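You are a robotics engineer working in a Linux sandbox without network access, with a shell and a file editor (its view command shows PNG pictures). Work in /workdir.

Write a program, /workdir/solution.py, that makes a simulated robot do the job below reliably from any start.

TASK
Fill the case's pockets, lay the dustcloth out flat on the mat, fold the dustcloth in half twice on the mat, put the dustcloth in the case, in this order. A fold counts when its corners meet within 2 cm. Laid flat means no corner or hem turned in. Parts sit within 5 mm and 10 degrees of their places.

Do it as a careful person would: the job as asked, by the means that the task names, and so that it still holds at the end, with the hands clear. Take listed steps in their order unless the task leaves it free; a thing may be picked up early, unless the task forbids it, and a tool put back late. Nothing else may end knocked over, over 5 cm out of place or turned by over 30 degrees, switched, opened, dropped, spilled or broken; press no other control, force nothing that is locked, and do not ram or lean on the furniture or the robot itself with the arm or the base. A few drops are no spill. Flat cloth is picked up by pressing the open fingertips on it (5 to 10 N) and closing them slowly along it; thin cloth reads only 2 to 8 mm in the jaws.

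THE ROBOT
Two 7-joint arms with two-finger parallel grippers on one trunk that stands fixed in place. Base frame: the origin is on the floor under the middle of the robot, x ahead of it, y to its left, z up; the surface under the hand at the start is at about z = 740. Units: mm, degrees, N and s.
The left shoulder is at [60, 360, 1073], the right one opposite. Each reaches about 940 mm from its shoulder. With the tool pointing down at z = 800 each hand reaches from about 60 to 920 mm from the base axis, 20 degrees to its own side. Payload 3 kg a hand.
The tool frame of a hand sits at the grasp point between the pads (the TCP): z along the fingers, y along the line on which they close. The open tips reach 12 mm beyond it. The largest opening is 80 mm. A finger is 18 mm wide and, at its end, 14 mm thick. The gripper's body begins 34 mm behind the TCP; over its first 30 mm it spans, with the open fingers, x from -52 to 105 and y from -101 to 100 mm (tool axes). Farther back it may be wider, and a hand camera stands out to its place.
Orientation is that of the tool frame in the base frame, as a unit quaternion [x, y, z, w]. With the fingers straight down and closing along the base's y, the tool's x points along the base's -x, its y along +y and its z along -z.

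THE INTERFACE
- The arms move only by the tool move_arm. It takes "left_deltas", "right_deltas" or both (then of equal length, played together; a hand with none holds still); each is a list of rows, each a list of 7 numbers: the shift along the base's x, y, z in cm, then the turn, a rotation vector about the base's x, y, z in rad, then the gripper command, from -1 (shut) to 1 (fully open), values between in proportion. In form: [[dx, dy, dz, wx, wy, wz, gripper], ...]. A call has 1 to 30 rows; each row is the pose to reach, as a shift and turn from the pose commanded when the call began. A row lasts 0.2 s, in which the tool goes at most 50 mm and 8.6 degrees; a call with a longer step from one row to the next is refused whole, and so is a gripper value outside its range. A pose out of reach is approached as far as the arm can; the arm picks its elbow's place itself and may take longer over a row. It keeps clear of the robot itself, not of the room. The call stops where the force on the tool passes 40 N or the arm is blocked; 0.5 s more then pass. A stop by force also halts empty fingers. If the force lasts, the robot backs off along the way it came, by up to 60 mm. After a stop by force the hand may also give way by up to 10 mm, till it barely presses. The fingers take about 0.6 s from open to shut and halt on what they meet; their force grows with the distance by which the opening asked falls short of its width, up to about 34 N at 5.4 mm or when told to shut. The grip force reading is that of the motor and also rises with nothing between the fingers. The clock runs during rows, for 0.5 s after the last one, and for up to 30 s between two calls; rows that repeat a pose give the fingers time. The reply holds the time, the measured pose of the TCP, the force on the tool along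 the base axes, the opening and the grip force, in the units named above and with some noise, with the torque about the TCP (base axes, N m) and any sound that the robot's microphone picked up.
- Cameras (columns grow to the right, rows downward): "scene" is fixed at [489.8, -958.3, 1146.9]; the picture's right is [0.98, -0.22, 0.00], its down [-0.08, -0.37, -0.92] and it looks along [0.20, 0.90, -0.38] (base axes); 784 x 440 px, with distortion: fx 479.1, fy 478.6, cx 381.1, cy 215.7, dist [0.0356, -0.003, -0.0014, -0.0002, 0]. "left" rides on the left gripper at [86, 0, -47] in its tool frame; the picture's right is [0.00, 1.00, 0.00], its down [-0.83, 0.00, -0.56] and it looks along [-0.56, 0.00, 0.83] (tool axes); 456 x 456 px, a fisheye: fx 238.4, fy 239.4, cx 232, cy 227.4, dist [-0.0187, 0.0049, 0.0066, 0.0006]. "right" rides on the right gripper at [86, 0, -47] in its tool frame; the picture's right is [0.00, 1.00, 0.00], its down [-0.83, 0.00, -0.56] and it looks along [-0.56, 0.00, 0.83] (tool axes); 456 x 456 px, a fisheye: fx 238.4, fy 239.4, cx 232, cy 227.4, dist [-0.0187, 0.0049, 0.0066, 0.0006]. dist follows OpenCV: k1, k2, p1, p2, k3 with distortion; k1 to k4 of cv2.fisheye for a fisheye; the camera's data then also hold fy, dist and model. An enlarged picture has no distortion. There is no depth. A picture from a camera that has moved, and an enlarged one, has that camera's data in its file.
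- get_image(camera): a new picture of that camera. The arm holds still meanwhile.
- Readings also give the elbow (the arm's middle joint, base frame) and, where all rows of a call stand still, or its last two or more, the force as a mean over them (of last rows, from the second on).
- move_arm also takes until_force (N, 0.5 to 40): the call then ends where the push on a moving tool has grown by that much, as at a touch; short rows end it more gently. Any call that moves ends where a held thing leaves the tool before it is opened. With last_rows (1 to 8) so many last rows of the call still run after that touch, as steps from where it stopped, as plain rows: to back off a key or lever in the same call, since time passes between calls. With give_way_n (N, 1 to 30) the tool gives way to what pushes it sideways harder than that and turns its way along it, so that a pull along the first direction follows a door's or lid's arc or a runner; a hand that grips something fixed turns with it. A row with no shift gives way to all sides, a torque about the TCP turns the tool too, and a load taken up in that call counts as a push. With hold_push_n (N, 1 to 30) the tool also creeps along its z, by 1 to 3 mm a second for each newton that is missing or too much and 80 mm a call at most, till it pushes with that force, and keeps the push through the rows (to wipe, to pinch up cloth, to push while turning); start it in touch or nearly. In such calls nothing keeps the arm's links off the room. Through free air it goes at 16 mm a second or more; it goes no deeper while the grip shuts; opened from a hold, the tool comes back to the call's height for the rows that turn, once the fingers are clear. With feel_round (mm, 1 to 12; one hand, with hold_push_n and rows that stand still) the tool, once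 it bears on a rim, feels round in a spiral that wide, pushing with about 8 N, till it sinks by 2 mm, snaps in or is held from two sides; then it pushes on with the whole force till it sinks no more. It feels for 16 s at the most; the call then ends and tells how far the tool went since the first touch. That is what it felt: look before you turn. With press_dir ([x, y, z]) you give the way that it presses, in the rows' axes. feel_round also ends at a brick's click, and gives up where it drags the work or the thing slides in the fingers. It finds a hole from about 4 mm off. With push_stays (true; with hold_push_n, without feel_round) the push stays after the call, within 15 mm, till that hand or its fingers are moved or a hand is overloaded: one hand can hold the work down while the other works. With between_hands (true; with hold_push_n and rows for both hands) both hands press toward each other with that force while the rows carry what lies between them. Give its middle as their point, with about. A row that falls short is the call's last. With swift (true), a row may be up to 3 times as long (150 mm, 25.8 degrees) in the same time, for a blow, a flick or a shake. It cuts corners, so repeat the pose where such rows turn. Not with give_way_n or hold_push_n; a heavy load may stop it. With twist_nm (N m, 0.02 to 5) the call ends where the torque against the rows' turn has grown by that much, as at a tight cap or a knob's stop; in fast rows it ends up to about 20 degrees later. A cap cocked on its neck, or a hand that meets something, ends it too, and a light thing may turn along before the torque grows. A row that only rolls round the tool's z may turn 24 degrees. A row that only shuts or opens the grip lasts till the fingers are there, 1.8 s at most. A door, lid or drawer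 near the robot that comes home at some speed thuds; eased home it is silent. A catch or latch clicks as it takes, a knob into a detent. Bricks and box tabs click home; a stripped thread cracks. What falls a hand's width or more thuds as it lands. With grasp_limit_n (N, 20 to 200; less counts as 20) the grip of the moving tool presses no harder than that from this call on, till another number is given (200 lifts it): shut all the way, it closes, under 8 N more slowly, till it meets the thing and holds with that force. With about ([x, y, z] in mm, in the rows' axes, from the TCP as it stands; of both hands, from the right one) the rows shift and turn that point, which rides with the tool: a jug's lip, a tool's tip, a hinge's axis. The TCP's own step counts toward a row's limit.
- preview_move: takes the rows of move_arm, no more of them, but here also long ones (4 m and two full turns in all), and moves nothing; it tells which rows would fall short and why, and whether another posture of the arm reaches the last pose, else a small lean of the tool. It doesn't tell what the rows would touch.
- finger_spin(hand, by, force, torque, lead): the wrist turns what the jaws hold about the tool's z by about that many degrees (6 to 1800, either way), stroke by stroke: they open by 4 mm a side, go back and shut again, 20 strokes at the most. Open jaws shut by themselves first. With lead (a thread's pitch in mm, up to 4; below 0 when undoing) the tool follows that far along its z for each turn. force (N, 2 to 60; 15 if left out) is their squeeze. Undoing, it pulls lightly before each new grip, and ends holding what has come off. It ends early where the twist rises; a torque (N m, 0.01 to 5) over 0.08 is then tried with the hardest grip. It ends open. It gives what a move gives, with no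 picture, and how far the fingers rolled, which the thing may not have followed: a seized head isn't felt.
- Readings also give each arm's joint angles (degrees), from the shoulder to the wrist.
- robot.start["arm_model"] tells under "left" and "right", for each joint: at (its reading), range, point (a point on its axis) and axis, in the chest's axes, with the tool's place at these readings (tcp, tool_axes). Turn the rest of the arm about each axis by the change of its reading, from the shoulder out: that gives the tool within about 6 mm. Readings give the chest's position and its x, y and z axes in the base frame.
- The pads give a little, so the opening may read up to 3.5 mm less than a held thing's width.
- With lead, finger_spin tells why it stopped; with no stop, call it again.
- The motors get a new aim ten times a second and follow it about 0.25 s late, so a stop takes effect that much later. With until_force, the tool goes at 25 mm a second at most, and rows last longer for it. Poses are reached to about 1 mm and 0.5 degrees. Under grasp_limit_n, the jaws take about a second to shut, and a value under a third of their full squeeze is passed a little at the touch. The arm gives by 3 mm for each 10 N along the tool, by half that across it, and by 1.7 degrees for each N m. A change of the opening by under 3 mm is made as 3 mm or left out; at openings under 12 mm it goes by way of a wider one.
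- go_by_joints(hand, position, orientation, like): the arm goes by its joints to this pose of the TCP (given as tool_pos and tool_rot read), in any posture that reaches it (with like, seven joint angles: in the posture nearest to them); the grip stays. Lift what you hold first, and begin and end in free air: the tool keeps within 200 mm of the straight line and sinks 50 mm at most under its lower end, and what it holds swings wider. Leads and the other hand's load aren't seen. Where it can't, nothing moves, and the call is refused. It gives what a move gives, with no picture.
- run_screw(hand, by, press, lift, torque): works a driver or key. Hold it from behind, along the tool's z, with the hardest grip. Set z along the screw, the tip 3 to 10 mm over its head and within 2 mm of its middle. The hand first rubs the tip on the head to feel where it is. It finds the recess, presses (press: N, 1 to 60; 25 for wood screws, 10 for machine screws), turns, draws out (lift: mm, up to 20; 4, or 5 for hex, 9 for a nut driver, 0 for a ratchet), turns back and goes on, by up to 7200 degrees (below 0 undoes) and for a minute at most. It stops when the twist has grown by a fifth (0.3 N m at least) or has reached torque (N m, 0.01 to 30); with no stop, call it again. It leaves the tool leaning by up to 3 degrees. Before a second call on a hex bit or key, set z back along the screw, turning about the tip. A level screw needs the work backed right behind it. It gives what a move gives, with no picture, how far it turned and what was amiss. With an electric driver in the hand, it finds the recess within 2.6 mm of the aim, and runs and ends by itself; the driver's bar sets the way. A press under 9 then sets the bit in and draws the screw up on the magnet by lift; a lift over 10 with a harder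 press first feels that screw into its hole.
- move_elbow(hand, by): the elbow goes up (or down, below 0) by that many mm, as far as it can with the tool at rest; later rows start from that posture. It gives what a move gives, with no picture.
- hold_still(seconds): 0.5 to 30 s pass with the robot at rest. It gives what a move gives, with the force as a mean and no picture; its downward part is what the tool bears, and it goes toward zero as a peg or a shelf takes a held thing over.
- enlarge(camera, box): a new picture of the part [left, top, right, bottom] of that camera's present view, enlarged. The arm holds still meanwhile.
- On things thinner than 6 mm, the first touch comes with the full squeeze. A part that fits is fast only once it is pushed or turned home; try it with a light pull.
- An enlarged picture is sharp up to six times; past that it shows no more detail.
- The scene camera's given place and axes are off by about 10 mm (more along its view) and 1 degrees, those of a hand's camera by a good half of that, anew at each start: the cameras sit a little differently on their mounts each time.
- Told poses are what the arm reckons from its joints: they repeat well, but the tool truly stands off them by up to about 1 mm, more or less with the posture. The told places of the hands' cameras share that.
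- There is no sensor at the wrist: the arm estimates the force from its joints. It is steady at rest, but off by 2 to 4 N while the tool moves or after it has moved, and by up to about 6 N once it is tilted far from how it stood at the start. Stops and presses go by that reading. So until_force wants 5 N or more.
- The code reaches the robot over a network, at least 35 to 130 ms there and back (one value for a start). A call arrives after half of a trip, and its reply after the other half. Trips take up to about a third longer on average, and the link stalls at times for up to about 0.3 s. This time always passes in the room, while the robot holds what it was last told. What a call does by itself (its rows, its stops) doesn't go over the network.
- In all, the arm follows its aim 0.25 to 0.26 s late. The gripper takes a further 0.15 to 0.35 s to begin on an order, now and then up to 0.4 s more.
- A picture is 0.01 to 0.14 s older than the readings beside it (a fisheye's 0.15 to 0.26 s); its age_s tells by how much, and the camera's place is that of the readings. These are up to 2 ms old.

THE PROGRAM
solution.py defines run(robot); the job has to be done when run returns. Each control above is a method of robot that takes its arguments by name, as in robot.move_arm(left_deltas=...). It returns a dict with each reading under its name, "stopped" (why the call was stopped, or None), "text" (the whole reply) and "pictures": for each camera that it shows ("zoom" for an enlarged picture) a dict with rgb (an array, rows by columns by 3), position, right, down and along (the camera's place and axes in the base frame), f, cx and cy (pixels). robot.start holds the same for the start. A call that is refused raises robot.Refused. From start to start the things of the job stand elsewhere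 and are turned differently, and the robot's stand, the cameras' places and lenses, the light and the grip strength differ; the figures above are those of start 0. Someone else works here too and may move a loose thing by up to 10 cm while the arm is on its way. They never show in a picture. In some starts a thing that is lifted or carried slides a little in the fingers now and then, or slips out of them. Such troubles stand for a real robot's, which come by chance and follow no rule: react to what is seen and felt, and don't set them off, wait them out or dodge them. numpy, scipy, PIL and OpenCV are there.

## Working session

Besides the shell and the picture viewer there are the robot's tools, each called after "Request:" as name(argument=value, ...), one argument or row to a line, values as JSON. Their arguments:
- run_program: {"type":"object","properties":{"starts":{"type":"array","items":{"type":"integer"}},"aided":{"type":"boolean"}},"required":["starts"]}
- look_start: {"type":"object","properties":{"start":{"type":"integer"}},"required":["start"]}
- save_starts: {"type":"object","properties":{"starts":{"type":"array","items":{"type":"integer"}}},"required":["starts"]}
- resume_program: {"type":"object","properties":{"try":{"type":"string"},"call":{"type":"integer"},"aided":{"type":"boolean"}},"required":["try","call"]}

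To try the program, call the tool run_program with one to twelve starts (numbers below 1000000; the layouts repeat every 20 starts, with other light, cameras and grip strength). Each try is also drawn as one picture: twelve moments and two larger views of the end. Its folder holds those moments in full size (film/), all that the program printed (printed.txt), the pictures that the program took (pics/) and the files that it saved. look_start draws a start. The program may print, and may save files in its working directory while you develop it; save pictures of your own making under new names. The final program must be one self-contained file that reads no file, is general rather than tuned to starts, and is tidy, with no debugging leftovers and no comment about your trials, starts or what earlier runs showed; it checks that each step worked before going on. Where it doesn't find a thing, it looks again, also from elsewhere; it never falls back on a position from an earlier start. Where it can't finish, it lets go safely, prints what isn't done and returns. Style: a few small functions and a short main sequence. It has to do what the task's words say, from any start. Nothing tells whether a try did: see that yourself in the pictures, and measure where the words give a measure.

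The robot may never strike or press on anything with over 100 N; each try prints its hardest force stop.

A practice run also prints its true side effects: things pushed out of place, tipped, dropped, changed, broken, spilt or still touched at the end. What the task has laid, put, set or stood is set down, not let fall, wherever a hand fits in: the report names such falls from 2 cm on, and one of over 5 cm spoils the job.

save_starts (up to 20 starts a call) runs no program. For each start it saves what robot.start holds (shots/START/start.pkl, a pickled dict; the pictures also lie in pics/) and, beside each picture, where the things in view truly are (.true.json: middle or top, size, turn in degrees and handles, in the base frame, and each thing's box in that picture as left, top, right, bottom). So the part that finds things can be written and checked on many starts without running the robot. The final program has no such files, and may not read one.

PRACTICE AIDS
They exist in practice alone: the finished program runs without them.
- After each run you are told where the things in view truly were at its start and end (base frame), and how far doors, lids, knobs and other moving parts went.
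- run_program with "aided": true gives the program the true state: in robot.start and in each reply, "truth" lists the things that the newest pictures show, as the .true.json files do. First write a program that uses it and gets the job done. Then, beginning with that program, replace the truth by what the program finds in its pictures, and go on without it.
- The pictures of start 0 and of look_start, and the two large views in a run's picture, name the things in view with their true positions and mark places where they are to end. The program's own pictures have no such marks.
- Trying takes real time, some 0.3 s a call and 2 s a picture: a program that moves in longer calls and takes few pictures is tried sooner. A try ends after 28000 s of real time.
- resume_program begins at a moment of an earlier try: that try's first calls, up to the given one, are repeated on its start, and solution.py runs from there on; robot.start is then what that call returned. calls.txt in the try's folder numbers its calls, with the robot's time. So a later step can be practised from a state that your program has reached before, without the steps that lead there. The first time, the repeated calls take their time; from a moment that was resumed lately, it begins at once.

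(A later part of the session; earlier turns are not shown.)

```bash
cd /workdir && cat dev/src/50_sight.py && cat dev/hemchk.py
```

```text
# ---------------------------------------------------------------- seeing the cloth

SHORT_SIDE, LONG_SIDE, STRIPE_INSET = 293.0, 350.0, 6.0
cloth_yellow = tinted(46, 30, 0.11)


@dataclass(eq=False)
class Tip:
    """A point where the cloth's outline juts out, the direction in which it points, and how like a corner it looks."""
    at: np.ndarray
    way: float
    likeness: float


class Cloth:
    """The cloth as one picture shows it, taken as lying at the plan's level."""

    def __init__(self, view, plan, outline_px):
        self.view, self.plan = view, plan
        self.mask = cv2.fillPoly(np.zeros(plan.shape, np.uint8), [outline_px], 1)
        ring = plan.world(np.vstack([outline_px, outline_px[:1]]))
        run = vec(0, np.cumsum(norm(np.diff(ring, axis=0))))
        self.outline = np.transpose([np.interp(np.arange(0, run[-1], 2.0), run, axis) for axis in ring.T])
        self.area = self.mask.sum() * plan.cell ** 2
        self.middle = plan.world(np.argwhere(self.mask).mean(0)[::-1])

    def covers(self, points):
        return self.plan.read(self.mask, points) > 0

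    def farthest(self, way):
        return self.outline[np.argmax(self.outline @ heading(way))]

    @cached_property
    def stripes(self):
        """Where the plan shows the darker stripe that runs along the hems, from 0 to 1."""
        rgb = cv2.GaussianBlur(self.view.sample(self.plan.points) / self.view.grey, (0, 0), 0.7)
        pale = np.where(grown(rgb[..., 0] > 0, -3), rgb[..., 2] / np.maximum(rgb[..., 0], 1e-3), 0)
        return np.clip((cv2.morphologyEx(pale, cv2.MORPH_BLACKHAT, disc(4)) - 0.04) / 0.05, 0, 1) * self.mask

    @cached_property
    def tips(self):
        ahead, behind = (unit(np.roll(self.outline, step, 0) - self.outline) for step in (-18, 18))
        inward = unit(ahead + behind)
        sharpness = np.where(self.covers(self.outline + 6 * inward), (ahead * behind).sum(1), -1)
        hemmed = self.plan.read(cv2.dilate(self.stripes, disc(9)), self.outline)
        hemmed = np.min([np.mean([np.roll(hemmed, side * step) for step in range(6, 24)], 0) for side in (1, -1)], 0)
        sharpest = (sharpness == maximum_filter1d(sharpness, 21, mode="wrap")) & (sharpness > -0.8)
        return [Tip(self.outline[i], bearing(-inward[i]), hemmed[i] - abs(sharpness[i]) / 2) for i in np.flatnonzero(sharpest)]

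    def hem_between(self, one, other):
        """The share of the way between two tips along which the hem's stripe can be followed, and that course."""
        along, steps = unit(other.at - one.at), np.arange(15, norm(other.at - one.at) - 15, 2.0)
        offsets = np.arange(-34.0, 35)
        band = one.at + steps[:, None, None] * along + offsets[:, None] * np.cross(UP, along)
        stripe = self.plan.read(self.stripes, band)
        totals = [np.where(np.abs(offsets) < 18, stripe[0], -np.inf)]
        for row in stripe[1:]:
            totals.append(row + maximum_filter1d(totals[-1], 3))
        course = [np.argmax(np.where(np.abs(offsets) < 18, totals[-1], -np.inf))]
        for total in totals[-2::-1]:
            course.append(np.argmax(np.where(np.abs(offsets - offsets[course[-1]]) < 2, total, -np.inf)))
        return totals[-1][course[0]] / len(steps), band[np.arange(len(steps)), course[::-1]]

    def fit(self, size):
        """The pose of the rectangle of this size (along x, along y) that fits the outline best, and the widest gap."""
        def gaps(x, points):
            return (np.abs(Pose(self.middle + vec(x[:2], 0), turn(x[2])).inverse()(points)[:, :2]) - vec(size) / 2).max(1)

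        best = min((least_squares(gaps, [0, 0, yaw], args=(self.outline[::3],), loss="soft_l1") for yaw in (0, -40, 40, 80)),
                   key=lambda fit: fit.cost).x
        pose = Pose(self.middle + vec(best[:2], 0), turn(wrap(best[2], 180)))
        return pose, np.abs(gaps(best, self.outline)).max()

    def corner(self, way):
        """The middle of the corner that points in a compass direction, and how broadly its tip is cut off."""
        depth = self.outline @ heading(way)
        tip = self.outline[depth > depth.max() - 4]
        return tip.mean(0), np.ptp(tip @ heading(way + 90)) - 8

    def stagger(self, way):
        """The shift from the uppermost layer's corner to the outline's corner that points in a compass direction."""
        corner, _ = self.corner(way)
        nearby, shift = self.outline[norm(self.outline - corner) < 35], np.zeros(3)
        depths, steps = np.arange(50.0), np.arange(20, 100, 2.0)
        for along, inward in permutations(-heading(vec(way + 45, way - 45))):
            start = (nearby @ along).min() * along + (nearby @ inward).min() * inward
            across = depths[:, None, None] + np.linspace(-0.3, 0.3, 31)[:, None] * steps
            share = self.plan.read(self.stripes, start + steps[:, None] * along + across[..., None] * inward).mean(2).max(1)
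            stripes = depths[(share == maximum_filter1d(share, 7)) & (share > 0.55)]
            shift -= (stripes.max(initial=STRIPE_INSET) - STRIPE_INSET) * inward
        say("stagger", shift)
        return shift


def out_of_sight(bench, view, plan, other_hand):
    """The part of a plan where other yellow things may show: the leaflet, the wall, the pockets and the other hand."""
    pockets = bench.case(block(135, 250, 95) + [107, 0, 0])
    hidden = (plan.points[..., 0] > bench.mat.at[0] + 205) | (plan.points[..., 1] > bench.wall_y)
    for points in pockets, other_hand.pose(hand_points(0)):
        hidden |= plan.footprint(view.cast(points, plan.origin[2]))
    return hidden


def find_cloth(bench, view, plan, other_hand):
    """The largest yellow patch, with those parts of it that the light has bleached; or None."""
    red, shown = np.float32(view.sample(plan.points)[..., 0]), ~out_of_sight(bench, view, plan, other_hand)
    yellow = cloth_yellow(*view.colours(plan)) & shown
    if yellow.sum() * plan.cell ** 2 < 3000:
        return None
    on_table = shown & (red > 0) & (plan.points[..., 0] > bench.edge_x + 3)
    bright, dull = np.percentile(red[yellow], 90), np.percentile(vec(red[on_table & ~yellow], 0), 40)
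    bleached = on_table & (red > max(0.8 * bright, 1.15 * dull)) & ~table_green(*view.colours(plan))
    patch = yellow & (red > 0.35 * bright) | bleached
    brighter_side = 2 * red > cv2.dilate(red, disc(4)) + cv2.erode(red, disc(4))
    found = blobs(grown(patch, -3) | patch & brighter_side, least=5000 / plan.cell ** 2)
    return Cloth(view, plan, max(found, key=cv2.contourArea)) if found else None


def see_cloth(bench, near):
    """Looks for the cloth from above with a free hand, first near the given point and then elsewhere."""
    rig, spots = bench.rig, [near] + [bench.mat.at + [-30, y, 0] for y in (0, 300, -330, 150, -150)]
    for _ in range(9):
        spot = vec(np.clip(spots.pop(0)[:2], [660, bench.case.at[1]], [770, bench.wall_y - 220]), bench.mat.at[2] + 1)
        hand = rig.left if has_cloth(rig.right) or (spot[1] > 140 and not has_cloth(rig.left)) else rig.right
        other, plan = rig.other(hand), Plan(spot, 290, 380, 1.0)
        goals = {hand: hand.gazing(spot, 380, (0, 20, 0)), other: aside(other)}
        hover(rig, {hand: vec(goal[:6], FULL_OPENING) for hand, goal in goals.items() if not has_cloth(hand)})
        view = hand.look()
        cloth = find_cloth(bench, view, plan, other)
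        if cloth and (has_cloth(other) or abs(cloth.middle[1] - spot[1]) < 110 or not spots or norm(cloth.middle - near) < 30):
            view = hand.look(surroundings(cloth.outline, 20))
            bench.cloth = find_cloth(bench, view, plan, other) or cloth
            say("cloth", bench.cloth.middle, round(bench.cloth.area / 1025), tcloth() and (tcloth()[0].astype(int).tolist(), tcloth()[1], tgaps()))
            return bench.cloth
        if cloth:
            near = cloth.middle
            spots.insert(0, near)
        if not spots:
            break
    raise Trouble("the dustcloth was not found")
from seg import *
ims=[]
for run in sys.argv[1:]:
    if not glob.glob(f'/workdir/runs/{run}/cpb*'): continue
    for b,s,a,p in shots(run):
        t=[t for t in p['truth'] or [] if t['name']=='dustcloth']
        if not t or t[0]['lies_open']<0.92: continue
        v,plan,c=seen(b,s,p); pose,gap=c.fit((293,350))
        if gap>16: continue
        key=np.array(t[0]['own_corners'])
        if ims and last is not None and np.abs(key-last).max()<3: continue
        last=key
        h=plan.read(cv2.dilate(c.stripes,disc(9)),c.outline)
        worst=[max(np.mean([np.roll(h<0.35,k) for k in range(n)],0))*n*2 for n in (20,)]
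        ears=[round(c.corner(w)[1]) for w in pose.yaw+vec(45,135,-135,-45)]
        short=[round((pose([x*146.5,y*175,0])@heading(w+pose.yaw))-(c.outline@heading(w+pose.yaw)).max()) for (x,y),w in zip(((1,1),(-1,1),(-1,-1),(1,-1)),(45,135,-135,-45))]
        print(run,p['call'],t[0]['lies_open'],'gap',round(gap),'miss',worst,'ears',ears,'short',short,'sides',[round(norm(key[i]-key[i-1])) for i in range(4)],'z',(key[:,2]-743).astype(int).tolist())
        if worst[0]>6 or gap>9 or max(ears)>6 or max(short)>6:
            q=Plan(pose.at,185,205,0.8); im=v.sample(q.points)
            for k in c.outline[h<0.35]: cv2.circle(im,q.pixels(k).round().astype(int).tolist(),1,(0,0,255),-1)
            for k in key: cv2.circle(im,q.pixels(k).round().astype(int).tolist(),3,(255,0,0),1)
            cv2.putText(im,f"{run} {p['call']} {gap:.0f} {worst}",(4,14),0,0.6,(255,0,255),1); ims.append(cv2.resize(im,(400,360)))
        elif not ims: ims.append(np.zeros((360,400,3),np.uint8))
sheet(ims[:20],4)
```

```bash
cd /workdir && cat dev/src/70_fold.py dev/src/80_main.py
```

```text
# ---------------------------------------------------------------- folding the cloth and putting it away

STRIP_SIZE, PACKET_SIZE = (291.0, 176.0), (147.0, 176.0)
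BITE_OFFSET = 10


def far_hand(bench):
    """The hand on whose side the mat lies. The first crease ends up on that side."""
    return bench.rig.right if bench.mat.at[1] < 0 else bench.rig.left


def draw_to_edge(bench, pose):
    """Slides the flat cloth to the table's edge, where both its long hems are in reach. Gives its pose."""
    goal = Pose(vec(bench.edge_x - 7 + SHORT_SIDE / 2, bench.mat.at[1] + 10 * far_hand(bench).side, 0), turn(0))
    for _ in range(4):
        slide_flat(bench, pose, Pose(goal.at + 0.1 * (goal.at - pose.at), goal.rot))
        pose, gap = see_cloth(bench, goal.at + [40, 0, 0]).fit((SHORT_SIDE, LONG_SIDE))
        say("at edge?", gap, pose.at, pose.yaw, goal.at)
        if gap > 14:
            break
        if abs(pose.at[0] - goal.at[0]) < 8 and abs(pose.at[1] - goal.at[1]) < 25 and abs(pose.yaw) < 5:
            return pose
    raise Mishap("the cloth would not slide flat")


def fold_once(bench, pose):
    """Lifts the cloth by the middles of its long hems, so that it hangs doubled, and lays it down sideways as a strip
    whose near end juts out over the table's edge. It lands wholly on the table, where no corner can curl under."""
    def held(x, y, z, near_tilt, far_tilt, far_lean=9):
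        return {hand: with_tips_at(hand, vec(bench.edge_x + x + reach, middle + way * y, z), tipped((0, lean, 0), tilt, -90 * way))
                for hand, reach, lean, tilt in ((near, 0, 20, near_tilt), (far, span, far_lean, far_tilt))}

    rig, far = bench.rig, far_hand(bench)
    near, way, middle = rig.other(far), far.side, np.clip(0, bench.mat.at[1] - 100, bench.mat.at[1] + 100)
    pinches = {near: Pinch(pose([12 - SHORT_SIDE / 2, -2 * way, 0]), (pose.yaw, 20, 0)),
               far: Pinch(pose([SHORT_SIDE / 2 - 10, -2 * way, 0]), (pose.yaw, 11, 0))}
    hover(rig, {hand: place.waypoint(hand) + vec(0, 100 * hand.side, 60, 0, 0, 0, 0) for hand, place in pinches.items()})
    rig.move({hand: [raised(place.waypoint(hand), 40)] for hand, place in pinches.items()})
    pinch(rig, pinches)
    span = norm(far.pose(12 * UP) - near.pose(12 * UP))
    rig.move(together(held(-20, 30, 935, 0, 0)), speed=14)
    far.go(far.pose.at + [20, 0, 0], speed=2, until_force=5)
    rig.rest(0.5)
    span = norm(far.pose(12 * UP) - near.pose(12 * UP)) - 2
    say("span", span, near.reading("width"), far.reading("width"))
    rig.move(together(held(12, -102, 922, 10, 25, 14)), speed=14, spin=3)
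    rig.rest(1.0)
    rig.move(together(held(12, -45, 890, 14, 25, 14), held(12, 5, 848, 14, 24, 13), held(12, 55, 783, 16, 20),
                      held(-3, 100, 752, 16, 18)), speed=10, spin=3)
    release(rig, rig.hands, (0, 23 * way, 15), 20)
    rig.move({hand: [hand.toward(hand.pose.at + [0, 110 * hand.side, 20])] for hand in rig.hands})


def sides_at(cloth, x):
    """The y of the outline's left and right side near that x."""
    ys = cloth.outline[np.abs(cloth.outline[:, 0] - x) < 6, 1]
    if len(ys) == 0:
        raise Mishap("the cloth is not where it was laid")
    return ys.max(), ys.min()


def hook(rig, spots):
    """Gets a finger of either hand under the strip's jutting end, at the given spots, and grips it."""
    def hooking(x, z, out=0, opening=60):
        attitudes = {hand: tipped((85 * hand.side, 0, 0), 50, -5 * hand.side) for hand in rig.hands}
        return {hand: hand.waypoint(vec(spots[hand][0] + x, spots[hand][1] + out * hand.side, z)
                                    - tool_turn(attitude).apply([0, -hand.side * opening / 2, 12]), attitude, opening)
                for hand, attitude in attitudes.items()}

    level = TABLE_Z + 3
    hover(rig, {hand: hand.waypoint(vec(500, spots[hand][1] + 150 * hand.side, 900), outward(hand), 60) for hand in rig.hands})
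    rig.move(together(hooking(-34, level + 47, 100), hooking(-44, level - 31, 30)), speed=30)
    rig.move(together(hooking(-24, level - 35), hooking(-1, level - 35), hooking(-1, level - 21)), speed=10)
    rig.move(together(hooking(0, level)), speed=5)
    rig.move(together(*[hooking(0, level, 0, opening) for opening in (50, 40, 30, 20, 10, 0, 0, 0)]))
    say("hooked", rig.left.reading("width"), rig.right.reading("width"))
    if not all(map(has_cloth, rig.hands)):
        raise Mishap("the strip's end was missed")


def fold_again(bench):
    """Takes the strip's near end by both corners and lays it on the far end."""
    def held(share, z, tilt):
        return {hand: with_tips_at(hand, vec(start[hand] + share * (end[hand] - start[hand]), z),
                                   tipped(tipped(outward(hand), tilt, 0), 3.8, -90 * hand.side)) for hand in rig.hands}

    rig, strip = bench.rig, see_cloth(bench, vec(700, 0, 0))
    far_x = np.percentile(strip.outline[strip.outline[:, 0] > strip.farthest(0)[0] - 15, 0], 60)
    near_sides, far_sides = sides_at(strip, bench.edge_x + 15), sides_at(strip, far_x - 25)
    say("strip", far_x, vec(near_sides), vec(far_sides))
    placed = 0 < bench.edge_x + STRIP_SIZE[0] - far_x < 45 and all(150 < np.ptp(ys) < 186 for ys in (near_sides, far_sides))
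    if not placed or norm(strip.stagger(-45 * far_hand(bench).side)) > 15:
        raise Mishap("the first fold is not neat")
    hook(rig, {hand: vec(bench.edge_x - 6, y - 15 * hand.side) for hand, y in zip(rig.hands, near_sides)})
    start = {hand: hand.pose(12 * UP)[:2] for hand in rig.hands}
    hems = rig.hands.index(rig.other(far_hand(bench)))
    across = far_sides[hems] - near_sides[hems] - 2 * far_hand(bench).side
    end = {hand: vec(2 * far_x - STRIP_SIZE[0] - x - 18, y + across) for hand, (x, y) in start.items()}
    rig.move(together(held(0.03, 775, 48)), speed=12, spin=4)
    rig.move(together(held(0.2, 825, 35), held(0.45, 850, 15)), speed=12, spin=4)
    rig.move(together(held(0.7, 825, 0), held(0.9, 782, -5), held(1, 762, -5)), speed=12, spin=4)
    rig.move({hand: [hand.toward(opening=20)] * 3 + [hand.toward(hand.pose.at + shift, opening=20)
                                                     for shift in ([2, 0, 35], [-20, 30 * hand.side, 90])] for hand in rig.hands}, speed=8)


def check_packet(bench, cloth, way):
    """The pose of the twice folded cloth, whose open end points about that way, if its corners meet."""
    pose, gap = cloth.fit(PACKET_SIZE)
    excess = np.ptp(pose.inverse()(cloth.outline), axis=0)[:2] - PACKET_SIZE
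    stagger = norm(cloth.stagger(way + wrap(pose.yaw - way, 180) - 45 * far_hand(bench).side))
    say("packet", gap, pose.at, pose.yaw, excess, stagger)
    if gap > 12 or excess.max() > 15 or stagger > 19:
        raise Mishap("the corners of the folded cloth do not meet")
    return pose


def smooth_packet(bench):
    """Strokes the packet's uppermost layer toward the corners below it, if it lies back. Gives the packet's pose."""
    rig, cloth = bench.rig, see_cloth(bench, vec(730, 0, 0))
    for enough in 6, 9:
        pose, gap = cloth.fit(PACKET_SIZE)
        way = pose.yaw - 45 * far_hand(bench).side
        lag = cloth.stagger(way)
        if gap > 18 or not enough < lag @ heading(pose.yaw) < 32:
            break
        start = cloth.corner(way)[0] - lag - 40 * heading(way)
        spots = np.linspace(start, start + min(norm(lag) + 2, 18) * unit(lag), 8)
        stroke(rig, {rig.right: plan_stroke(bench, rig.right, spots, 2.7)})
        cloth = see_cloth(bench, cloth.middle)
    return check_packet(bench, cloth, 0)


def bite_crease(bench):
    """Grips all four layers of the packet across its last crease: one finger pins them while the other turns the crease up.
    Gives the way in which the packet's open end points."""
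    rig, hand = bench.rig, bench.rig.right
    for inset in 1, 5, 9:
        pose = smooth_packet(bench)
        spot = pose([inset - PACKET_SIZE[0] / 2, -BITE_OFFSET * far_hand(bench).side, 0])
        goal = standing(hand, vec(spot[:2], bench.mat.at[2] + 0.6), (pose.yaw - 90, 0, 0), 44)
        hover(rig, {hand: raised(goal, 14)})
        rig.move({hand: [goal]}, speed=1.5)
        shut_slowly(rig, [hand], 22, heading(pose.yaw))
        if has_cloth(hand):
            return pose.yaw
        release(rig, [hand])
    raise Slip("the folded cloth would not be gripped")


def tow_into_bay(bench, yaw):
    """Tows the packet like a trailer, round a bend and in over the case's side wall. Lifted clear, it would sag into pleats."""
    def towing(point, way, tilt):
        way += bench.case.yaw
        return hand.waypoint(bench.case(point), tipped((way - 90, 0, 0), tilt, way))

    rig, hand, length = bench.rig, bench.rig.right, 100
    bay = BAY_MIDDLE + [0.5 * BITE_OFFSET * far_hand(bench).side, 0, 0]
    start, end = bench.case.inverse()(hand.pose.at + length * heading(yaw)), bay + [0, 140 + length, 0]
    bend, turning = vec(end[0], start[1], 0), []
    for share in np.linspace(0.1, 1, 10):
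        before, after = start + share * (bend - start), bend + share * (end - bend)
        way = bearing(before - after)
        ahead = before + share * (after - before) - length * heading(way)
        turning.append(towing(vec(ahead[:2], np.interp(ahead[1] - bay[1], [140, 240, 330], [95, 68, 55])), way, 25))
    rig.move({hand: turning}, speed=10, spin=4)
    rig.move({hand: [towing(bay + [0, y, z], 90, tilt) for y, z, tilt in ((90, 88, 25), (30, 70, 20), (-30, 50, 12), (-75, 34, 0))]},
             speed=10, spin=3)
    release(rig, [hand], (0, -15, 10), 24)


def put_in_case(bench):
    locate_case(bench)
    tow_into_bay(bench, bite_crease(bench))
    check_packet(bench, see_cloth(bench, bench.case(BAY_MIDDLE)), bench.case.yaw + 90)
    beyond = np.abs(bench.case.inverse()(bench.cloth.outline) - BAY_MIDDLE)[:, :2] - vec(BAY_SIZE) / 2
    say("in bay", beyond.max(0))
    if beyond.max() > 10:
        raise Mishap("the cloth does not lie wholly in the case")


def stow_cloth(bench):
    """Lays the cloth flat, folds it twice and puts it away, beginning anew if a step goes wrong."""
    for _ in range(5):
        pose = lay_flat(bench)
        checkpoint(bench, "cpflat")
        try:
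            fold_once(bench, draw_to_edge(bench, pose))
            checkpoint(bench, "cpstrip")
            fold_again(bench)
            checkpoint(bench, "cppacket")
            put_in_case(bench)
            return
        except Mishap as mishap:
            say("mishap", mishap)
            put_down(bench)
    raise Trouble("the dustcloth is not folded and in the case")
# ---------------------------------------------------------------- the job

def withdraw(bench):
    """Lets go of whatever is still held, low down, and takes the hands clear."""
    rig = bench.rig
    if bench.cloth:
        put_down(bench)
    with suppress(Mishap):
        hover(rig, {hand: vec(aside(hand)[:6], FULL_OPENING) for hand in rig.hands})


def run(robot):
    bench = Bench(Rig(robot))
    undone = "the pockets are not filled and the dustcloth is not stowed"
    try:
        first_look(bench)
        calibrate(bench)
        measure_table(bench)
        checkpoint(bench, "cpa")
        fill_pockets(bench)
        checkpoint(bench, "cpb")
        undone = "the dustcloth is not folded and in the case"
        stow_cloth(bench)
    except (Trouble, Mishap) as trouble:
        print(f"Not done: {undone} ({trouble}).")
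    withdraw(bench)
```

```bash
cd /workdir && cat dev/src/10_core.py
```

```text
"""Fill the kit case's pockets, spread the dustcloth, fold it twice and stow it in the case.

Lengths are in mm and angles in degrees, in the robot's base frame. A hand's attitude is (facing, lean, roll):
the compass direction of its camera side, how far the fingers lean that way, and their sideways lean.
"""
from contextlib import suppress
from dataclasses import dataclass
from functools import cached_property
from itertools import combinations, permutations, product

import cv2
import numpy as np
from scipy.ndimage import maximum_filter1d
from scipy.optimize import least_squares
from scipy.spatial.transform import Rotation

UP = np.array([0.0, 0.0, 1.0])
LENS = np.array([86.0, 0.0, -47.0])
CAMERA_AXES = np.array([[0, 1, 0], [-0.8275, 0, -0.5615], [-0.5615, 0, 0.8275]])
GAZE = np.array([-0.37, 0.0, 0.93])
FULL_OPENING = 80.0
NO_LOAD = np.zeros((0, 3))


class Trouble(Exception):
    """A step has failed in a way that the program cannot mend."""


class Mishap(Exception):
    """Something has slipped or was not where it seemed, so that the step has to be taken up anew."""


class Slip(Mishap):
    """A held thing has left the fingers."""


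# ---------------------------------------------------------------- geometry

def vec(*parts):
    return np.hstack(parts).astype(float)


def norm(v):
    return np.linalg.norm(v, axis=-1)


def unit(v):
    return v / np.maximum(norm(v), 1e-9)[..., None]


def heading(angle):
    return np.stack([np.cos(np.radians(angle)), np.sin(np.radians(angle)), np.zeros_like(angle)], -1)


def bearing(v):
    return np.degrees(np.arctan2(v[..., 1], v[..., 0]))


def wrap(angle, period=360):
    return (angle + period / 2) % period - period / 2


def turn(yaw, pitch=0.0, roll=0.0):
    return Rotation.from_euler("ZYX", [yaw, pitch, roll], degrees=True)


def tool_turn(attitude):
    return Rotation.from_euler("ZXY", [attitude[0], attitude[2], -attitude[1]], degrees=True) * turn(0, 0, 180)


def attitude_of(rot):
    facing, roll, pitch = (rot * turn(0, 0, 180)).as_euler("ZXY", degrees=True)
    return vec(facing, -pitch, roll)


def tipped(attitude, angle, way):
    """The attitude with the fingers swung by an angle toward a compass direction."""
    return attitude_of(Rotation.from_rotvec(np.radians(angle) * heading(way - 90.0)) * tool_turn(attitude))


def raised(waypoint, height):
    return waypoint + vec(0, 0, height, 0, 0, 0, 0)


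def lattice(xs, ys, zs):
    return np.stack(np.meshgrid(xs, ys, zs, indexing="ij"), -1).reshape(-1, 3).astype(float)


def disc(radius):
    return cv2.getStructuringElement(cv2.MORPH_ELLIPSE, (2 * radius + 1, 2 * radius + 1))


def filled_hull(shape, px):
    hull = cv2.convexHull(np.round(np.clip(px, -1e4, 1e4) * 16).astype(np.int32))
    return cv2.fillConvexPoly(np.zeros(shape[:2], np.uint8), hull, 1, shift=4) > 0


def grown(mask, radius):
    """The mask widened by so many pixels, or narrowed if below zero."""
    return (cv2.dilate if radius > 0 else cv2.erode)(mask.astype(np.uint8), disc(abs(int(radius)))) > 0


def block(x, y, z):
    """The corners of a box of this size that stands on the origin."""
    return lattice([-x / 2, x / 2], [-y / 2, y / 2], [0, z])


def rings(*levels, sides=36):
    """Points on circles about the z axis, each given as (radius, height)."""
    return np.vstack([radius * heading(np.arange(sides) * 360 / sides) + z * UP for radius, z in levels])


@dataclass
class Pose:
    at: np.ndarray
    rot: Rotation

    def __call__(self, points):
        return np.asarray(points) @ self.rot.as_matrix().T + self.at

    def __mul__(self, other):
        return Pose(self(other.at), self.rot * other.rot)

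    def inverse(self):
        return Pose(-self.rot.inv().apply(self.at), self.rot.inv())

    @property
    def yaw(self):
        return bearing(self.rot.apply([1, 0, 0]))


class Plan:
    """A level raster about a point, for pictures and heights as seen from straight above."""

    def __init__(self, centre, half_x, half_y, cell):
        self.origin, self.cell = vec(centre[0] + half_x, centre[1] + half_y, centre[2]), cell
        self.shape = int(2 * half_x / cell), int(2 * half_y / cell)

    def world(self, px):
        px = np.asarray(px, float)
        return self.origin - self.cell * np.stack([px[..., 1], px[..., 0], 0 * px[..., 0]], -1)

    def pixels(self, points):
        return (self.origin - np.asarray(points))[..., 1::-1] / self.cell

    @cached_property
    def points(self):
        return self.world(np.dstack(np.indices(self.shape)[::-1]))

    def read(self, raster, points):
        px = np.clip(np.round(self.pixels(points)).astype(int), 0, np.array(self.shape[::-1]) - 1)
        return raster[px[..., 1], px[..., 0]]

    def footprint(self, points):
        return filled_hull(self.shape, self.pixels(points))


# ---------------------------------------------------------------- cameras

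class View:
    """A picture with its camera; mount is the camera's true offset (shift, rotation vector) from its told place."""

    def __init__(self, picture, mount, grey=(1, 1, 1)):
        self.rgb, self.grey = np.ascontiguousarray(picture["rgb"]), np.float32(grey)
        self.focal = vec(picture["f"], picture.get("fy", picture["f"]))
        self.centre = vec(picture["cx"], picture["cy"])
        self.dist = np.array(picture["dist"], float) if picture.get("model") == "fisheye" else None
        axes = np.array([picture["right"], picture["down"], picture["along"]], float).T
        self.told = Pose(vec(picture["position"]), Rotation.from_matrix(axes))
        self.remount(mount)

    def remount(self, mount):
        pose = self.told * Pose(mount[:3], Rotation.from_rotvec(mount[3:]))
        self.at, self.axes = pose.at, pose.rot.as_matrix()

    def pixels(self, points):
        seen = (np.asarray(points, float) - self.at) @ self.axes
        across, depth = seen[..., :2], seen[..., 2]
        if self.dist is None:
            return across / np.maximum(depth, 1e-3)[..., None] * self.focal + self.centre
        angle = np.minimum(np.arctan2(norm(across), depth), 1.4)
        radius = angle * np.polyval(vec(self.dist[::-1], 1), angle ** 2)
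        return unit(across) * radius[..., None] * self.focal + self.centre

    def own_rays(self, px):
        flat = ((np.asarray(px, float) - self.centre) / self.focal).reshape(-1, 1, 2)
        if self.dist is not None:
            flat = cv2.fisheye.undistortPoints(flat, np.eye(3), self.dist)
        return unit(np.c_[flat.reshape(-1, 2), np.ones(len(flat))])

    def rays(self, px):
        return self.own_rays(px) @ self.axes.T

    def on_level(self, px, z):
        rays = self.rays(px)
        return self.at + rays * ((z - self.at[2]) / np.minimum(rays[:, 2:], -1e-3))

    def cast(self, points, z):
        """Where the points seem to lie on a level."""
        return self.at + (points - self.at) * ((z - self.at[2]) / np.minimum(points[:, 2:] - self.at[2], -30))

    def sample(self, points, image=None):
        px = self.pixels(points).astype(np.float32)
        return cv2.remap(self.rgb if image is None else image, px[..., 0], px[..., 1], cv2.INTER_LINEAR)

    def colours(self, plan=None, blur=0.8):
        """White-balanced hue, saturation and brightness (the median being 1) of the picture or of its plan."""
        rgb = cv2.GaussianBlur(np.minimum(self.rgb / self.grey, 255 / self.grey.max()), (0, 0), blur)
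        hue, saturation, value = cv2.split(cv2.cvtColor(self.sample(plan.points, rgb) if plan else rgb, cv2.COLOR_RGB2HSV))
        return hue, saturation, value / np.median(value[value > 0])

    def clear(self, points):
        """Which points are in the picture and not behind the camera's own hand, if that is open."""
        ray = unit((np.asarray(points, float) - self.at) @ self.axes)
        px = self.pixels(points)
        down = np.degrees(np.arctan2(ray[..., 1], ray[..., 2]))
        inside = np.all((px > 2) & (px < vec(self.rgb.shape[1::-1]) - 3), -1)
        return inside & (ray[..., 2] > 0.57) & ((down < 9) | ((down < 31) & (np.abs(ray[..., 0]) < 0.23)))


def fit_mount(views, plan):
    """The camera offset that makes rays to the same features meet best, or None if too few features match."""
    sift, found = cv2.SIFT_create(contrastThreshold=0.015, enable_precise_upscale=True), []
    for view in views:
        grey = cv2.cvtColor(view.sample(plan.points), cv2.COLOR_RGB2GRAY)
        keys, codes = sift.detectAndCompute(grey, cv2.erode(view.clear(plan.points).astype(np.uint8), disc(4)))
        if len(keys) > 1:
            places = plan.world([key.pt for key in keys])
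            found.append((view, view.own_rays(view.pixels(places)), places, codes))
    pairs = []
    for i, (one, rays, places, codes) in enumerate(found):
        for other, other_rays, other_places, other_codes in found[:i]:
            same = [(a.queryIdx, a.trainIdx) for a, b in cv2.BFMatcher().knnMatch(codes, other_codes, k=2)
                    if a.distance < 0.75 * b.distance and norm(places[a.queryIdx] - other_places[a.trainIdx]) < 60]
            if same:
                pairs.append((one, rays[np.array(same)[:, 0]], other, other_rays[np.array(same)[:, 1]]))

    def gaps(mount):
        for view in views:
            view.remount(mount)
        normals = [np.cross(a @ one.axes.T, b @ other.axes.T) for one, a, other, b in pairs]
        return vec(*[n @ (pair[0].at - pair[2].at) / np.maximum(norm(n), 0.02) for n, pair in zip(normals, pairs)],
                   mount / [20, 20, 20, 0.04, 0.04, 0.04])

    mount = np.zeros(6)
    for scale in (3, 1, 0.4):
        mount = least_squares(gaps, mount, loss="cauchy", f_scale=scale, x_scale=[1, 1, 1, .005, .005, .005]).x
    return mount if np.sum(np.abs(gaps(mount)) < 1) > 60 else None


# ---------------------------------------------------------------- arms

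class Hand:
    """One arm with its gripper and camera. A waypoint is (x, y, z, facing, lean, roll, opening)."""

    def __init__(self, rig, name, side):
        self.rig, self.name, self.side = rig, name, side
        self.shoulder = vec(rig.readings["chest position"]) + [60, 360 * side, 0]
        self.opening, self.mount, self.grey = FULL_OPENING, np.zeros(6), np.ones(3)

    def reading(self, what):
        return np.array(self.rig.readings[f"{self.name}_{what}"], float)

    @property
    def pose(self):
        return Pose(self.reading("tool_pos"), Rotation.from_quat(self.reading("tool_rot")))

    @property
    def here(self):
        return self.waypoint(self.pose.at, attitude_of(self.pose.rot))

    def wrist_middle(self, at):
        """The facing at which the last joint is in the middle of its range."""
        return bearing(vec(at) - self.shoulder) + 135 * self.side

    def waypoint(self, at, attitude, opening=None):
        middle = self.wrist_middle(at)
        return vec(at, middle + wrap(attitude[0] - middle), attitude[1:], self.opening if opening is None else opening)

    def overreach(self, at, attitude):
        """By how much the wrist would be farther from the shoulder than a nearly straight arm allows."""
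        along = tool_turn(attitude).apply(UP)
        flange = at - 207 * along - self.shoulder
        return np.hypot(flange @ along, norm(np.cross(flange, along)) - 88) - 700

    def wrist_bend(self, at, attitude):
        """By how much the fingers would point below the forearm's line, with the elbow up. Near zero the wrist may flip over."""
        along = tool_turn(attitude).apply(UP)
        flange = at - 207 * along - self.shoulder
        lean = np.arctan2(along[:2] @ unit(flange[:2]), -along[2])
        out, up = norm(flange[:2]) - 88 * np.cos(lean), flange[2] - 88 * np.sin(lean)
        span = np.hypot(out, up)
        return 78 - np.degrees(lean - np.arctan2(up, out) + np.arccos(min((span ** 2 + 393 ** 2 - 327 ** 2) / (2 * 393 * span), 1)))

    def reaches(self, at, attitude, slack=0, may_flip=True):
        """Only the right wrist may come near to flipping: a flip swings the elbow out, and the left one has the wall there."""
        least_bend = -25 if may_flip and self.side < 0 else -2
        return (self.overreach(at, attitude) < slack and self.wrist_bend(at, attitude) > least_bend
                and abs(wrap(attitude[0] - self.wrist_middle(at))) < 155)

    def drawn_in(self, waypoint):
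        """The waypoint, brought level toward the shoulder if it lies beyond the arm's length."""
        for _ in range(3):
            excess = max(self.overreach(waypoint[:3], waypoint[3:6]) - 18, 0)
            waypoint = vec(waypoint[:2] - excess * unit(waypoint[:2] - self.shoulder[:2]), waypoint[2:])
        return waypoint

    def is_at(self, waypoint):
        askew = (tool_turn(waypoint[3:6]) * self.pose.rot.inv()).magnitude()
        return norm(self.pose.at - waypoint[:3]) < 8 and np.degrees(askew) < 3

    def toward(self, at=None, attitude=None, opening=None):
        here = self.here
        return self.waypoint(here[:3] if at is None else at, here[3:6] if attitude is None else attitude, opening)

    def go(self, at=None, attitude=None, opening=None, **options):
        return self.rig.move({self: [self.toward(at, attitude, opening)]}, **options)

    def untwist(self):
        """Lifts the hand and turns its flipped wrist back into the usual posture."""
        with suppress(Mishap):
            self.go(vec(self.pose.at[:2], max(self.pose.at[2], 950)))
        goal = vec(620, 200 * self.side, 1050)
        way = bearing(goal - self.shoulder)
        self.rig.attempt("go_by_joints", hand=self.name, position=goal.tolist(), like=[way, 10, 0, 115, 0, 55, -45 + 60 * self.side],
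                         orientation=tool_turn((way + 75 * self.side, 0, 0)).as_quat().tolist())

    def mend_posture(self):
        """Undoes a flip of the wrist, and brings the elbow back up if it has wandered toward the wall or the joints' limits."""
        twist, bend = self.reading("joint angles")[4:6]
        if abs(twist) > 110 and bend < 10:
            say("untwist", self.name, self.pose.at, self.reading("joint angles"))
            self.untwist()
            say("untwist", self.name, self.pose.at, self.reading("joint angles"))
        sideways = unit(np.cross(UP, self.pose(-207 * UP) - self.shoulder))
        if abs((self.reading("elbow") - self.shoulder) @ sideways) > 60:
            self.rig.attempt("move_elbow", hand=self.name, by=200)
            say("elbow", self.name, (self.reading("elbow") - self.shoulder) @ sideways, self.reading("joint angles"))

    def gazing(self, target, distance, attitude):
        """The waypoint from which the camera sees the target well clear of the fingers."""
        return self.waypoint(target - tool_turn(attitude).apply(LENS + distance * GAZE), attitude)

    def look(self, around=None):
        """A picture from the hand at rest: the whole view, or the part that holds the given points, enlarged."""
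        if not self.rig.rested:
            self.rig.rest(0.5)
        if around is None:
            picture = self.rig.robot.get_image(camera=self.name)["pictures"][self.name]
        else:
            lens = self.rig.robot.start["pictures"][self.name]
            axes = self.pose.rot * Rotation.from_matrix(CAMERA_AXES.T)
            px = View({**lens, "position": self.pose(LENS), **dict(zip(("right", "down", "along"), axes.as_matrix().T))},
                      self.mount).pixels(around)
            side = min(lens["rgb"].shape[:2])
            half = np.clip(np.ptp(px, axis=0).max() / 2, 40, side / 2)
            middle = np.clip((px.min(0) + px.max(0)) / 2, half, side - half)
            box = [int(edge) for edge in vec(middle - half, middle + half)]
            picture = self.rig.robot.enlarge(camera=self.name, box=box)["pictures"]["zoom"]
        return View(picture, self.mount, self.grey)


class Rig:
    """The robot with its latest readings."""

    def __init__(self, robot):
        self.robot, self.readings, self.rested = robot, robot.start, False
        self.left, self.right = Hand(self, "left", 1), Hand(self, "right", -1)
        self.hands = self.left, self.right

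    def other(self, hand):
        return self.left if hand is self.right else self.right

    def rest(self, seconds):
        self.readings, self.rested = self.robot.hold_still(seconds=seconds), True

    def attempt(self, control, **arguments):
        """Makes a move that the robot is free to refuse."""
        with suppress(self.robot.Refused):
            self.readings, self.rested = getattr(self.robot, control)(**arguments), False

    def play(self, rows, **options):
        """Runs the hands through their waypoints, one a row; tells whether they got through without the touch asked for."""
        deltas = {}
        for hand, points in rows.items():
            pose = hand.pose
            deltas[hand.name + "_deltas"] = [
                vec((p[:3] - pose.at) / 10, (tool_turn(p[3:6]) * pose.rot.inv()).as_rotvec(),
                    np.clip(2 * p[6] / FULL_OPENING - 1, -1, 1)).tolist() for p in points]
            hand.opening = points[-1][6]
        try:
            self.readings, self.rested = self.robot.move_arm(**deltas, **options), False
        except self.robot.Refused as refusal:
            raise Mishap(refusal) from refusal
        stop = self.readings["stopped"]
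        if stop and "left the tool" in stop:
            raise Slip(stop)
        if stop and ("its limit" in stop or not options.keys() & {"until_force", "feel_round"}):
            raise Mishap(stop)
        return not stop

    def move(self, paths, speed=40.0, spin=6.5, **options):
        """Moves the hands together along paths with equally many waypoints, at speed mm and spin degrees a row."""
        corners = np.array([[hand.here, *path] for hand, path in paths.items()]).swapaxes(0, 1)
        rows = []
        for start, end in zip(corners, corners[1:]):
            way = end - start
            swing = np.hypot(np.abs(way[:, 3]) + np.abs(way[:, 5]), way[:, 4])
            count = int(np.ceil(max(norm(way[:, :3]).max() / speed, swing.max() / spin, 1)))
            rows += [[hand.drawn_in(w) for hand, w in zip(paths, start + way * k / count)] for k in range(1, count + 1)]
        for chunk in np.array_split(np.array(rows), -(-len(rows) // 30)):
            if not self.play(dict(zip(paths, chunk.swapaxes(0, 1))), **options):
                return False
            if not all(map(Hand.is_at, paths, chunk[-1])):
                self.play(dict(zip(paths, chunk[-1][:, None])), **options)
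            if not all(map(Hand.is_at, paths, chunk[-1])):
                raise Mishap("a pose was out of reach")
        return True
```

```bash
cd /workdir && cat dev/src/30_bench.py dev/src/45_hold.py; cat dev/x0.py; cat dev/build.py
```

```text
# ---------------------------------------------------------------- the bench

def hand_points(opening):
    """Points on the outside of a hand, in its tool frame."""
    fingers = [lattice([-9, 0, 9], [side * (opening / 2 + out)], [z])
               for side in (1, -1) for out, z in ((0, 12), (7, 12), (14, 12), (14, -8), (21, -20), (28, -30))]
    across = np.linspace(-100, 100, 26)
    return np.vstack([*fingers, lattice([-22, -11, 0, 11, 22], across, [-34]), lattice([-32, 32], across, [-60, -80, -100]),
                      lattice([-52, -40], [-16, 0, 16], [-35, -55, -78]), lattice([70, 88, 105], [-15, 0, 15], [-34, -50]),
                      rings((45, -110), (45, -150), (50, -200)), rings((45, -110), sides=12) - [45, 45, 0]])


def hull_at(waypoint):
    return Pose(waypoint[:3], tool_turn(waypoint[3:6]))(hand_points(waypoint[6]))


class Bench:
    """Where things were last seen."""

    plan = Plan(vec(780, 0, TABLE_Z), 390, 780, 3)

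    def __init__(self, rig):
        self.rig, self.mat, self.case, self.parts = rig, None, None, {}
        self.edge_x, self.wall_y, self.cloth, self.shifts = None, None, None, []

    @property
    def lane(self):
        """The y along which the cloth is spread: on the mat, but a little away from the case."""
        return self.mat.at[1] + 20

    @property
    def foam_z(self):
        return self.case.at[2] + CASE_SIZE[2]

    def place_case(self, case):
        """Notes the case's new pose; the parts that stand in it have gone along."""
        for part, pose in self.parts.items():
            if self.floor(pose.at) > self.mat.at[2]:
                self.parts[part] = case * self.case.inverse() * pose
        self.case = case

    def pocket(self, part):
        return self.case * Pose(vec(part.pocket_at, CASE_SIZE[2]), turn(0))

    def floor(self, point):
        """The level of the mat, the bay's floor or the foam under a point."""
        x, y, _ = self.case.inverse()(point)
        if abs(x) > CASE_SIZE[0] / 2 or abs(y) > CASE_SIZE[1] / 2:
            return self.mat.at[2]
        return self.foam_z if x > BAY_MIDDLE[0] + BAY_SIZE[0] / 2 else self.case(BAY_MIDDLE)[2]

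    def heights(self, margin, without=None):
        """The lowest level at which a hand keeps a margin from everything, over the whole plan."""
        heights = np.full(self.plan.shape, self.mat.at[2] + 1)
        leaflet = self.mat.at[2] + 1.3 * (self.plan.points[..., 0] - self.mat.at[0] - MAT_SIZE[0] / 2 - 15)
        case, bay = (self.plan.footprint(self.case(box)) for box in (block(*CASE_SIZE), block(*BAY_SIZE, 0) + BAY_MIDDLE))
        tops = [(case, self.case(BAY_MIDDLE)[2] + 1), (case & ~bay, self.foam_z + 1.5), (self.plan.points[..., 1] > self.wall_y, 1500)]
        for part, pose in self.parts.items():
            if part is not without:
                tops.append((self.plan.footprint(pose(part.body)), pose(part.body)[:, 2].max() + margin * 0.7))
        for footprint, top in tops:
            heights = np.maximum(heights, top * grown(footprint, margin / self.plan.cell))
        return np.maximum(heights, leaflet)

    def overlap(self, heights, points):
        """By how much the points would have to rise to be clear of the heights."""
        return (self.plan.read(heights, points) - points[:, 2]).max()

    def travel(self, hand, goal, load=NO_LOAD, without=None):
        """Takes a hand and its load to a waypoint, or as far down to it as is clear, and no higher than need be."""
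        hand.mend_posture()
        heights, points = self.heights(15, without), np.vstack([hand_points(max(hand.reading("width"), goal[6])), load])
        way = np.linspace(hand.here, goal, 25)
        floors = np.array([w[2] + 10 + self.overlap(heights, Pose(w[:3], tool_turn(w[3:6]))(points)) for w in way])
        arch = np.minimum(np.maximum.accumulate(floors), np.maximum.accumulate(floors[::-1])[::-1])
        way[:, 2] = np.maximum(np.linspace(*np.maximum(way[:, 2], floors)[[0, -1]], 25), maximum_filter1d(arch, 9))
        way[1:, 6] = goal[6]
        self.rig.move({hand: [*way[::4], vec(goal[:2], max(goal[2], floors[-1]), goal[3:])]})


def parking(hand):
    return hand.waypoint(vec(450, 330 * hand.side, 1080), (180, 0, 0), FULL_OPENING)


def first_look(bench):
    """Finds the mat and the case, and from the mat's grey the colour cast of each camera."""
    rig = bench.rig
    rig.move({hand: [hand.toward(vec(hand.pose.at[:2], max(hand.pose.at[2], 1000)), opening=FULL_OPENING)] for hand in rig.hands})
    for x, shift, z in ((600, 0, 1100), (620, -120, 1150), (620, 120, 1150), (540, 0, 1200)):
        rig.move({hand: [hand.waypoint(vec(x, 230 * hand.side + shift, z), (180, 0, 0))] for hand in rig.hands})
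        views = {hand: hand.look() for hand in rig.hands}
        bench.mat = find_mat(views[rig.right]) or find_mat(views[rig.left])
        if bench.mat:
            spots = bench.mat(lattice(range(-150, 150, 5), range(-180, 180, 5), [0]))
            for hand, view in views.items():
                hand.grey = view.grey = np.median(view.sample(spots[None])[0][view.clear(spots)], 0).astype(np.float32)
            bench.case = find_case(views[rig.right])
            if bench.case:
                return
    raise Trouble("the mat and the case were not found")


def calibrate(bench):
    """Measures how the hand cameras sit, from views of the bench at several places and attitudes."""
    rig, middle = bench.rig, bench.mat.at + 20 * UP
    views = {hand: [] for hand in rig.hands}
    for distance in (250, 290):
        for x, y, facing, lean in ((20, -110, 180, 0), (20, 110, 180, 0), (-90, 0, 180, 10), (0, 0, 90, -12),
                                   (-90, 0, 80, 30), (30, 100, 28, 5), (30, -110, 10, 5), (70, 0, 10, 38)):
            rig.move({hand: [hand.gazing(middle + [x, y + 290 * hand.side, 0], distance, (facing * hand.side, lean, 0))]
                      for hand in rig.hands})
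            for hand in rig.hands:
                views[hand].append(hand.look())
        mounts = [fit_mount(views[hand], Plan(middle + [80, 290 * hand.side, 0], 340, 400, 1.0)) for hand in rig.hands]
        say("mounts", *[m if m is None else vec(m[:3], np.degrees(m[3:]) * 10) for m in mounts])
        if all(mount is not None for mount in mounts):
            rig.left.mount, rig.right.mount = mounts
            return views
    raise Trouble("the hand cameras could not be calibrated")


def survey(bench, hand, target, distance=350):
    bench.travel(hand, hand.gazing(target, distance, (10 * hand.side, 12, 0)))
    return hand.look()


def measure_table(bench):
    """Finds the table's front edge and its end at the wall, and the mat's place more exactly."""
    rig = bench.rig
    for shift in (0, -40, 40):
        rig.move({hand: [hand.gazing(vec(670, bench.mat.at[1] + y + shift, TABLE_Z), 380, (0, 20, 0))]
                  for hand, y in ((rig.left, 340), (rig.right, -10))})
        right_view, left_view = rig.right.look(), rig.left.look()
        bench.mat = find_mat(right_view) or bench.mat
        front, side = (vec(bench.mat(spot)[:2], TABLE_Z) for spot in ([-170, 0, 0], [-40, 200, 0]))
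        to_edge, to_wall = find_table_end(right_view, front, 180), find_table_end(left_view, side + [0, 250, 0], 90)
        say("table", bench.mat.at, to_edge and front[0] - to_edge, to_wall and side[1] + 250 + to_wall)
        if to_edge and to_wall:
            bench.edge_x, bench.wall_y = front[0] - to_edge, side[1] + 250 + to_wall
            return
    raise Trouble("the table's edges were not found")
# ---------------------------------------------------------------- holding the cloth

HOVER_Z, PINCH_OPENING = 860.0, 44.0


@dataclass
class Pinch:
    """Where and how the fingers are set on the cloth, or astride it; a wider second try moves that place inward."""
    at: np.ndarray
    attitude: tuple
    inward: np.ndarray = 0.0
    astride: bool = False

    def waypoint(self, hand, opening=PINCH_OPENING):
        at = self.at + self.inward * (opening - PINCH_OPENING) / 2
        return standing(hand, vec(at[:2], TABLE_Z), self.attitude, opening)


def pressing(push):
    return {"hold_push_n": push, "press_dir": [0, 0, -1]} if push else {}


def has_cloth(hand):
    return hand.opening == 0 and hand.reading("width") > 1.0


def with_tips_at(hand, point, attitude):
    return hand.waypoint(point - tool_turn(attitude).apply(12 * UP), attitude, 0)


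def standing(hand, point, attitude, opening):
    """The waypoint that has the fingertips' lowest edge on a point."""
    return hand.waypoint(point - tool_turn(attitude).apply([-9 * np.sign(attitude[1]), 0, 12]), attitude, opening)


def outward(hand):
    return vec(90 * hand.side, 0, 0)


def aside(hand):
    return hand.waypoint(vec(565, 350 * hand.side, 1030), (60 * hand.side, 0, 0))


def hover(rig, goals):
    """Takes empty hands up, across and down to their waypoints."""
    def lifted(waypoint):
        return raised(waypoint, max(HOVER_Z - waypoint[2], 0))

    for hand in goals:
        hand.mend_posture()
    rig.move({hand: [lifted(hand.here), lifted(goal), goal] for hand, goal in goals.items()})


def together(*stations):
    """The paths of both hands through stations that each give a waypoint for either hand."""
    return {hand: [station[hand] for station in stations] for hand in stations[0]}


def shut_slowly(rig, hands, push, drift=0.0):
    """Shuts the fingers while they press on the cloth, or only skim the bench if there is no push, and lifts them a little."""
    def rows(hand, width):
        return [hand.toward(hand.pose.at + drift * min(step, width) / 2 + (0 if push else 0.3) * UP,
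                            opening=max(width - step, 0) * (width > 12)) for step in steps]

    for _ in range(5):
        steps = vec(0, 0, 0, np.arange(0, max(hand.reading("width") for hand in hands) + 8, 4))
        try:
            rig.play({hand: rows(hand, hand.reading("width")) for hand in hands}, **pressing(push))
            break
        except Mishap as mishap:
            push *= isinstance(mishap, Slip)
    with suppress(Slip):
        rig.play({hand: [hand.toward(hand.pose.at + z * UP, opening=0) for z in (5, 10, 15, 20)] for hand in hands})
    say("shut", push, *[(hand.name, float(hand.reading("width"))) for hand in hands])


def pinch(rig, pinches):
    """Pinches the cloth with hands that are already over their places, and again more widely where one gets none."""
    for opening in PINCH_OPENING, 54, 64:
        goals = {hand: place.waypoint(hand, opening) for hand, place in pinches.items() if not has_cloth(hand)}
        rig.move({hand: [raised(goal, 22)] * 3 + [raised(goal, 10)] for hand, goal in goals.items()}, speed=15)
        skims = {hand: pinches[hand].astride and opening == PINCH_OPENING for hand in goals}
        for astride in set(skims.values()):
            hands = [hand for hand in goals if skims[hand] == astride]
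            rig.move({hand: [raised(goals[hand], -2)] for hand in hands}, speed=1.5, until_force=6)
            say("touch", astride, *[hand.pose.at[2] - goals[hand][2] for hand in hands])
            shut_slowly(rig, hands, 0 if astride else 9)
        if all(map(has_cloth, pinches)):
            return
    raise Mishap("the cloth would not be pinched")


def plan_pinch(bench, hand, at, way, inward):
    """A pinch with the camera side toward a compass direction, or as near to it as reach and room allow, or None."""
    heights = bench.heights(6)
    for twist in 0, 20, -20, 180, 40, -40, 160, 200, 140, 220:
        pads = np.array([Pose(at, turn(way + twist))(lattice([-6, 0, 6], [24 * side, 30 * side], [0])) for side in (1, -1)])
        for lean in 0, 12, 24, -15:
            place = Pinch(at, (way + twist, lean, 0), inward, bench.cloth.covers(pads).mean(1).max() < 0.3)
            low = raised(place.waypoint(hand), 6)
            on_table = pads[..., 0].min() > bench.edge_x + 3 and at[1] < bench.wall_y - 130
            if on_table and hand.reaches(low[:3], low[3:6], 5) and bench.overlap(heights, hull_at(low)) <= 0:
                return place
    return None


def tip_pinch(bench, hand, tip):
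    inward = -heading(tip.way)
    return plan_pinch(bench, hand, tip.at + 31 * inward, tip.way, inward)


def grasp(rig, pinches):
    say("grasp", *[(hand.name, vec(place.at[:2], place.attitude[:2]).round()) for hand, place in pinches.items()])
    hover(rig, {hand: raised(place.waypoint(hand), 60) for hand, place in pinches.items()})
    pinch(rig, pinches)


def release(rig, hands, away=(0, 0, 15), opening=40):
    """Opens the fingers, draws them off the cloth and lifts them."""
    rig.move({hand: [hand.toward(opening=opening)] * 3 + [hand.toward(hand.pose.at + away + z * UP, opening=opening) for z in (0, 60)]
              for hand in hands}, speed=12)


def put_down(bench):
    """After a mishap: clears the free hands away, and lets what the others still hold down on the mat."""
    rig = bench.rig
    holders = [hand for hand in rig.hands if has_cloth(hand)]
    for hand in set(rig.hands) - set(holders):
        with suppress(Mishap):
            back = [-40 * (hand.pose.at[0] < bench.edge_x), 0, 10]
            rig.move({hand: [hand.toward(opening=50)] * 3 + [hand.toward(hand.pose.at + back, opening=50)]})
        with suppress(Mishap):
            hover(rig, {hand: aside(hand)})
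    if any(hand.pose.at[2] > 800 or hand.pose.at[0] < bench.edge_x + 15 for hand in holders):
        shift = vec(690, bench.lane, 0) - np.mean([hand.pose.at for hand in holders], 0)
        with suppress(Mishap):
            rig.move({hand: [hand.toward(vec(hand.pose.at[:2], max(hand.pose.at[2], 900)))] +
                      [hand.toward(vec((hand.pose.at + shift)[:2] + [x, 0], z)) for x, z in ((60, 980), (-70, 790))]
                      for hand in holders}, speed=20)
    if holders:
        with suppress(Mishap):
            release(rig, holders)
MAX_REAL=1700
import sys,glob,re
src=''.join(open(f).read().rstrip('\n')+'\n\n\n' for f in sorted(glob.glob('/workdir/dev/src/*.py'))).rstrip('\n')+'\n'
open('/workdir/dev/sol.py','w').write(src+'\n\nif "say" not in globals():\n    def say(*a): pass\n')
if len(sys.argv)>1 and sys.argv[1]=='final':
    src=re.sub(r'^ *(say|checkpoint)\(.*\n','',src,flags=re.M)
else:
    src+=open('/workdir/dev/debug.py').read()
    if len(sys.argv)>1: src+='\n'+open(sys.argv[1]).read()
    src+='\nrun = _wrap(run)\n'
compile(src,'solution.py','exec')
open('/workdir/solution.py','w').write(src)
```

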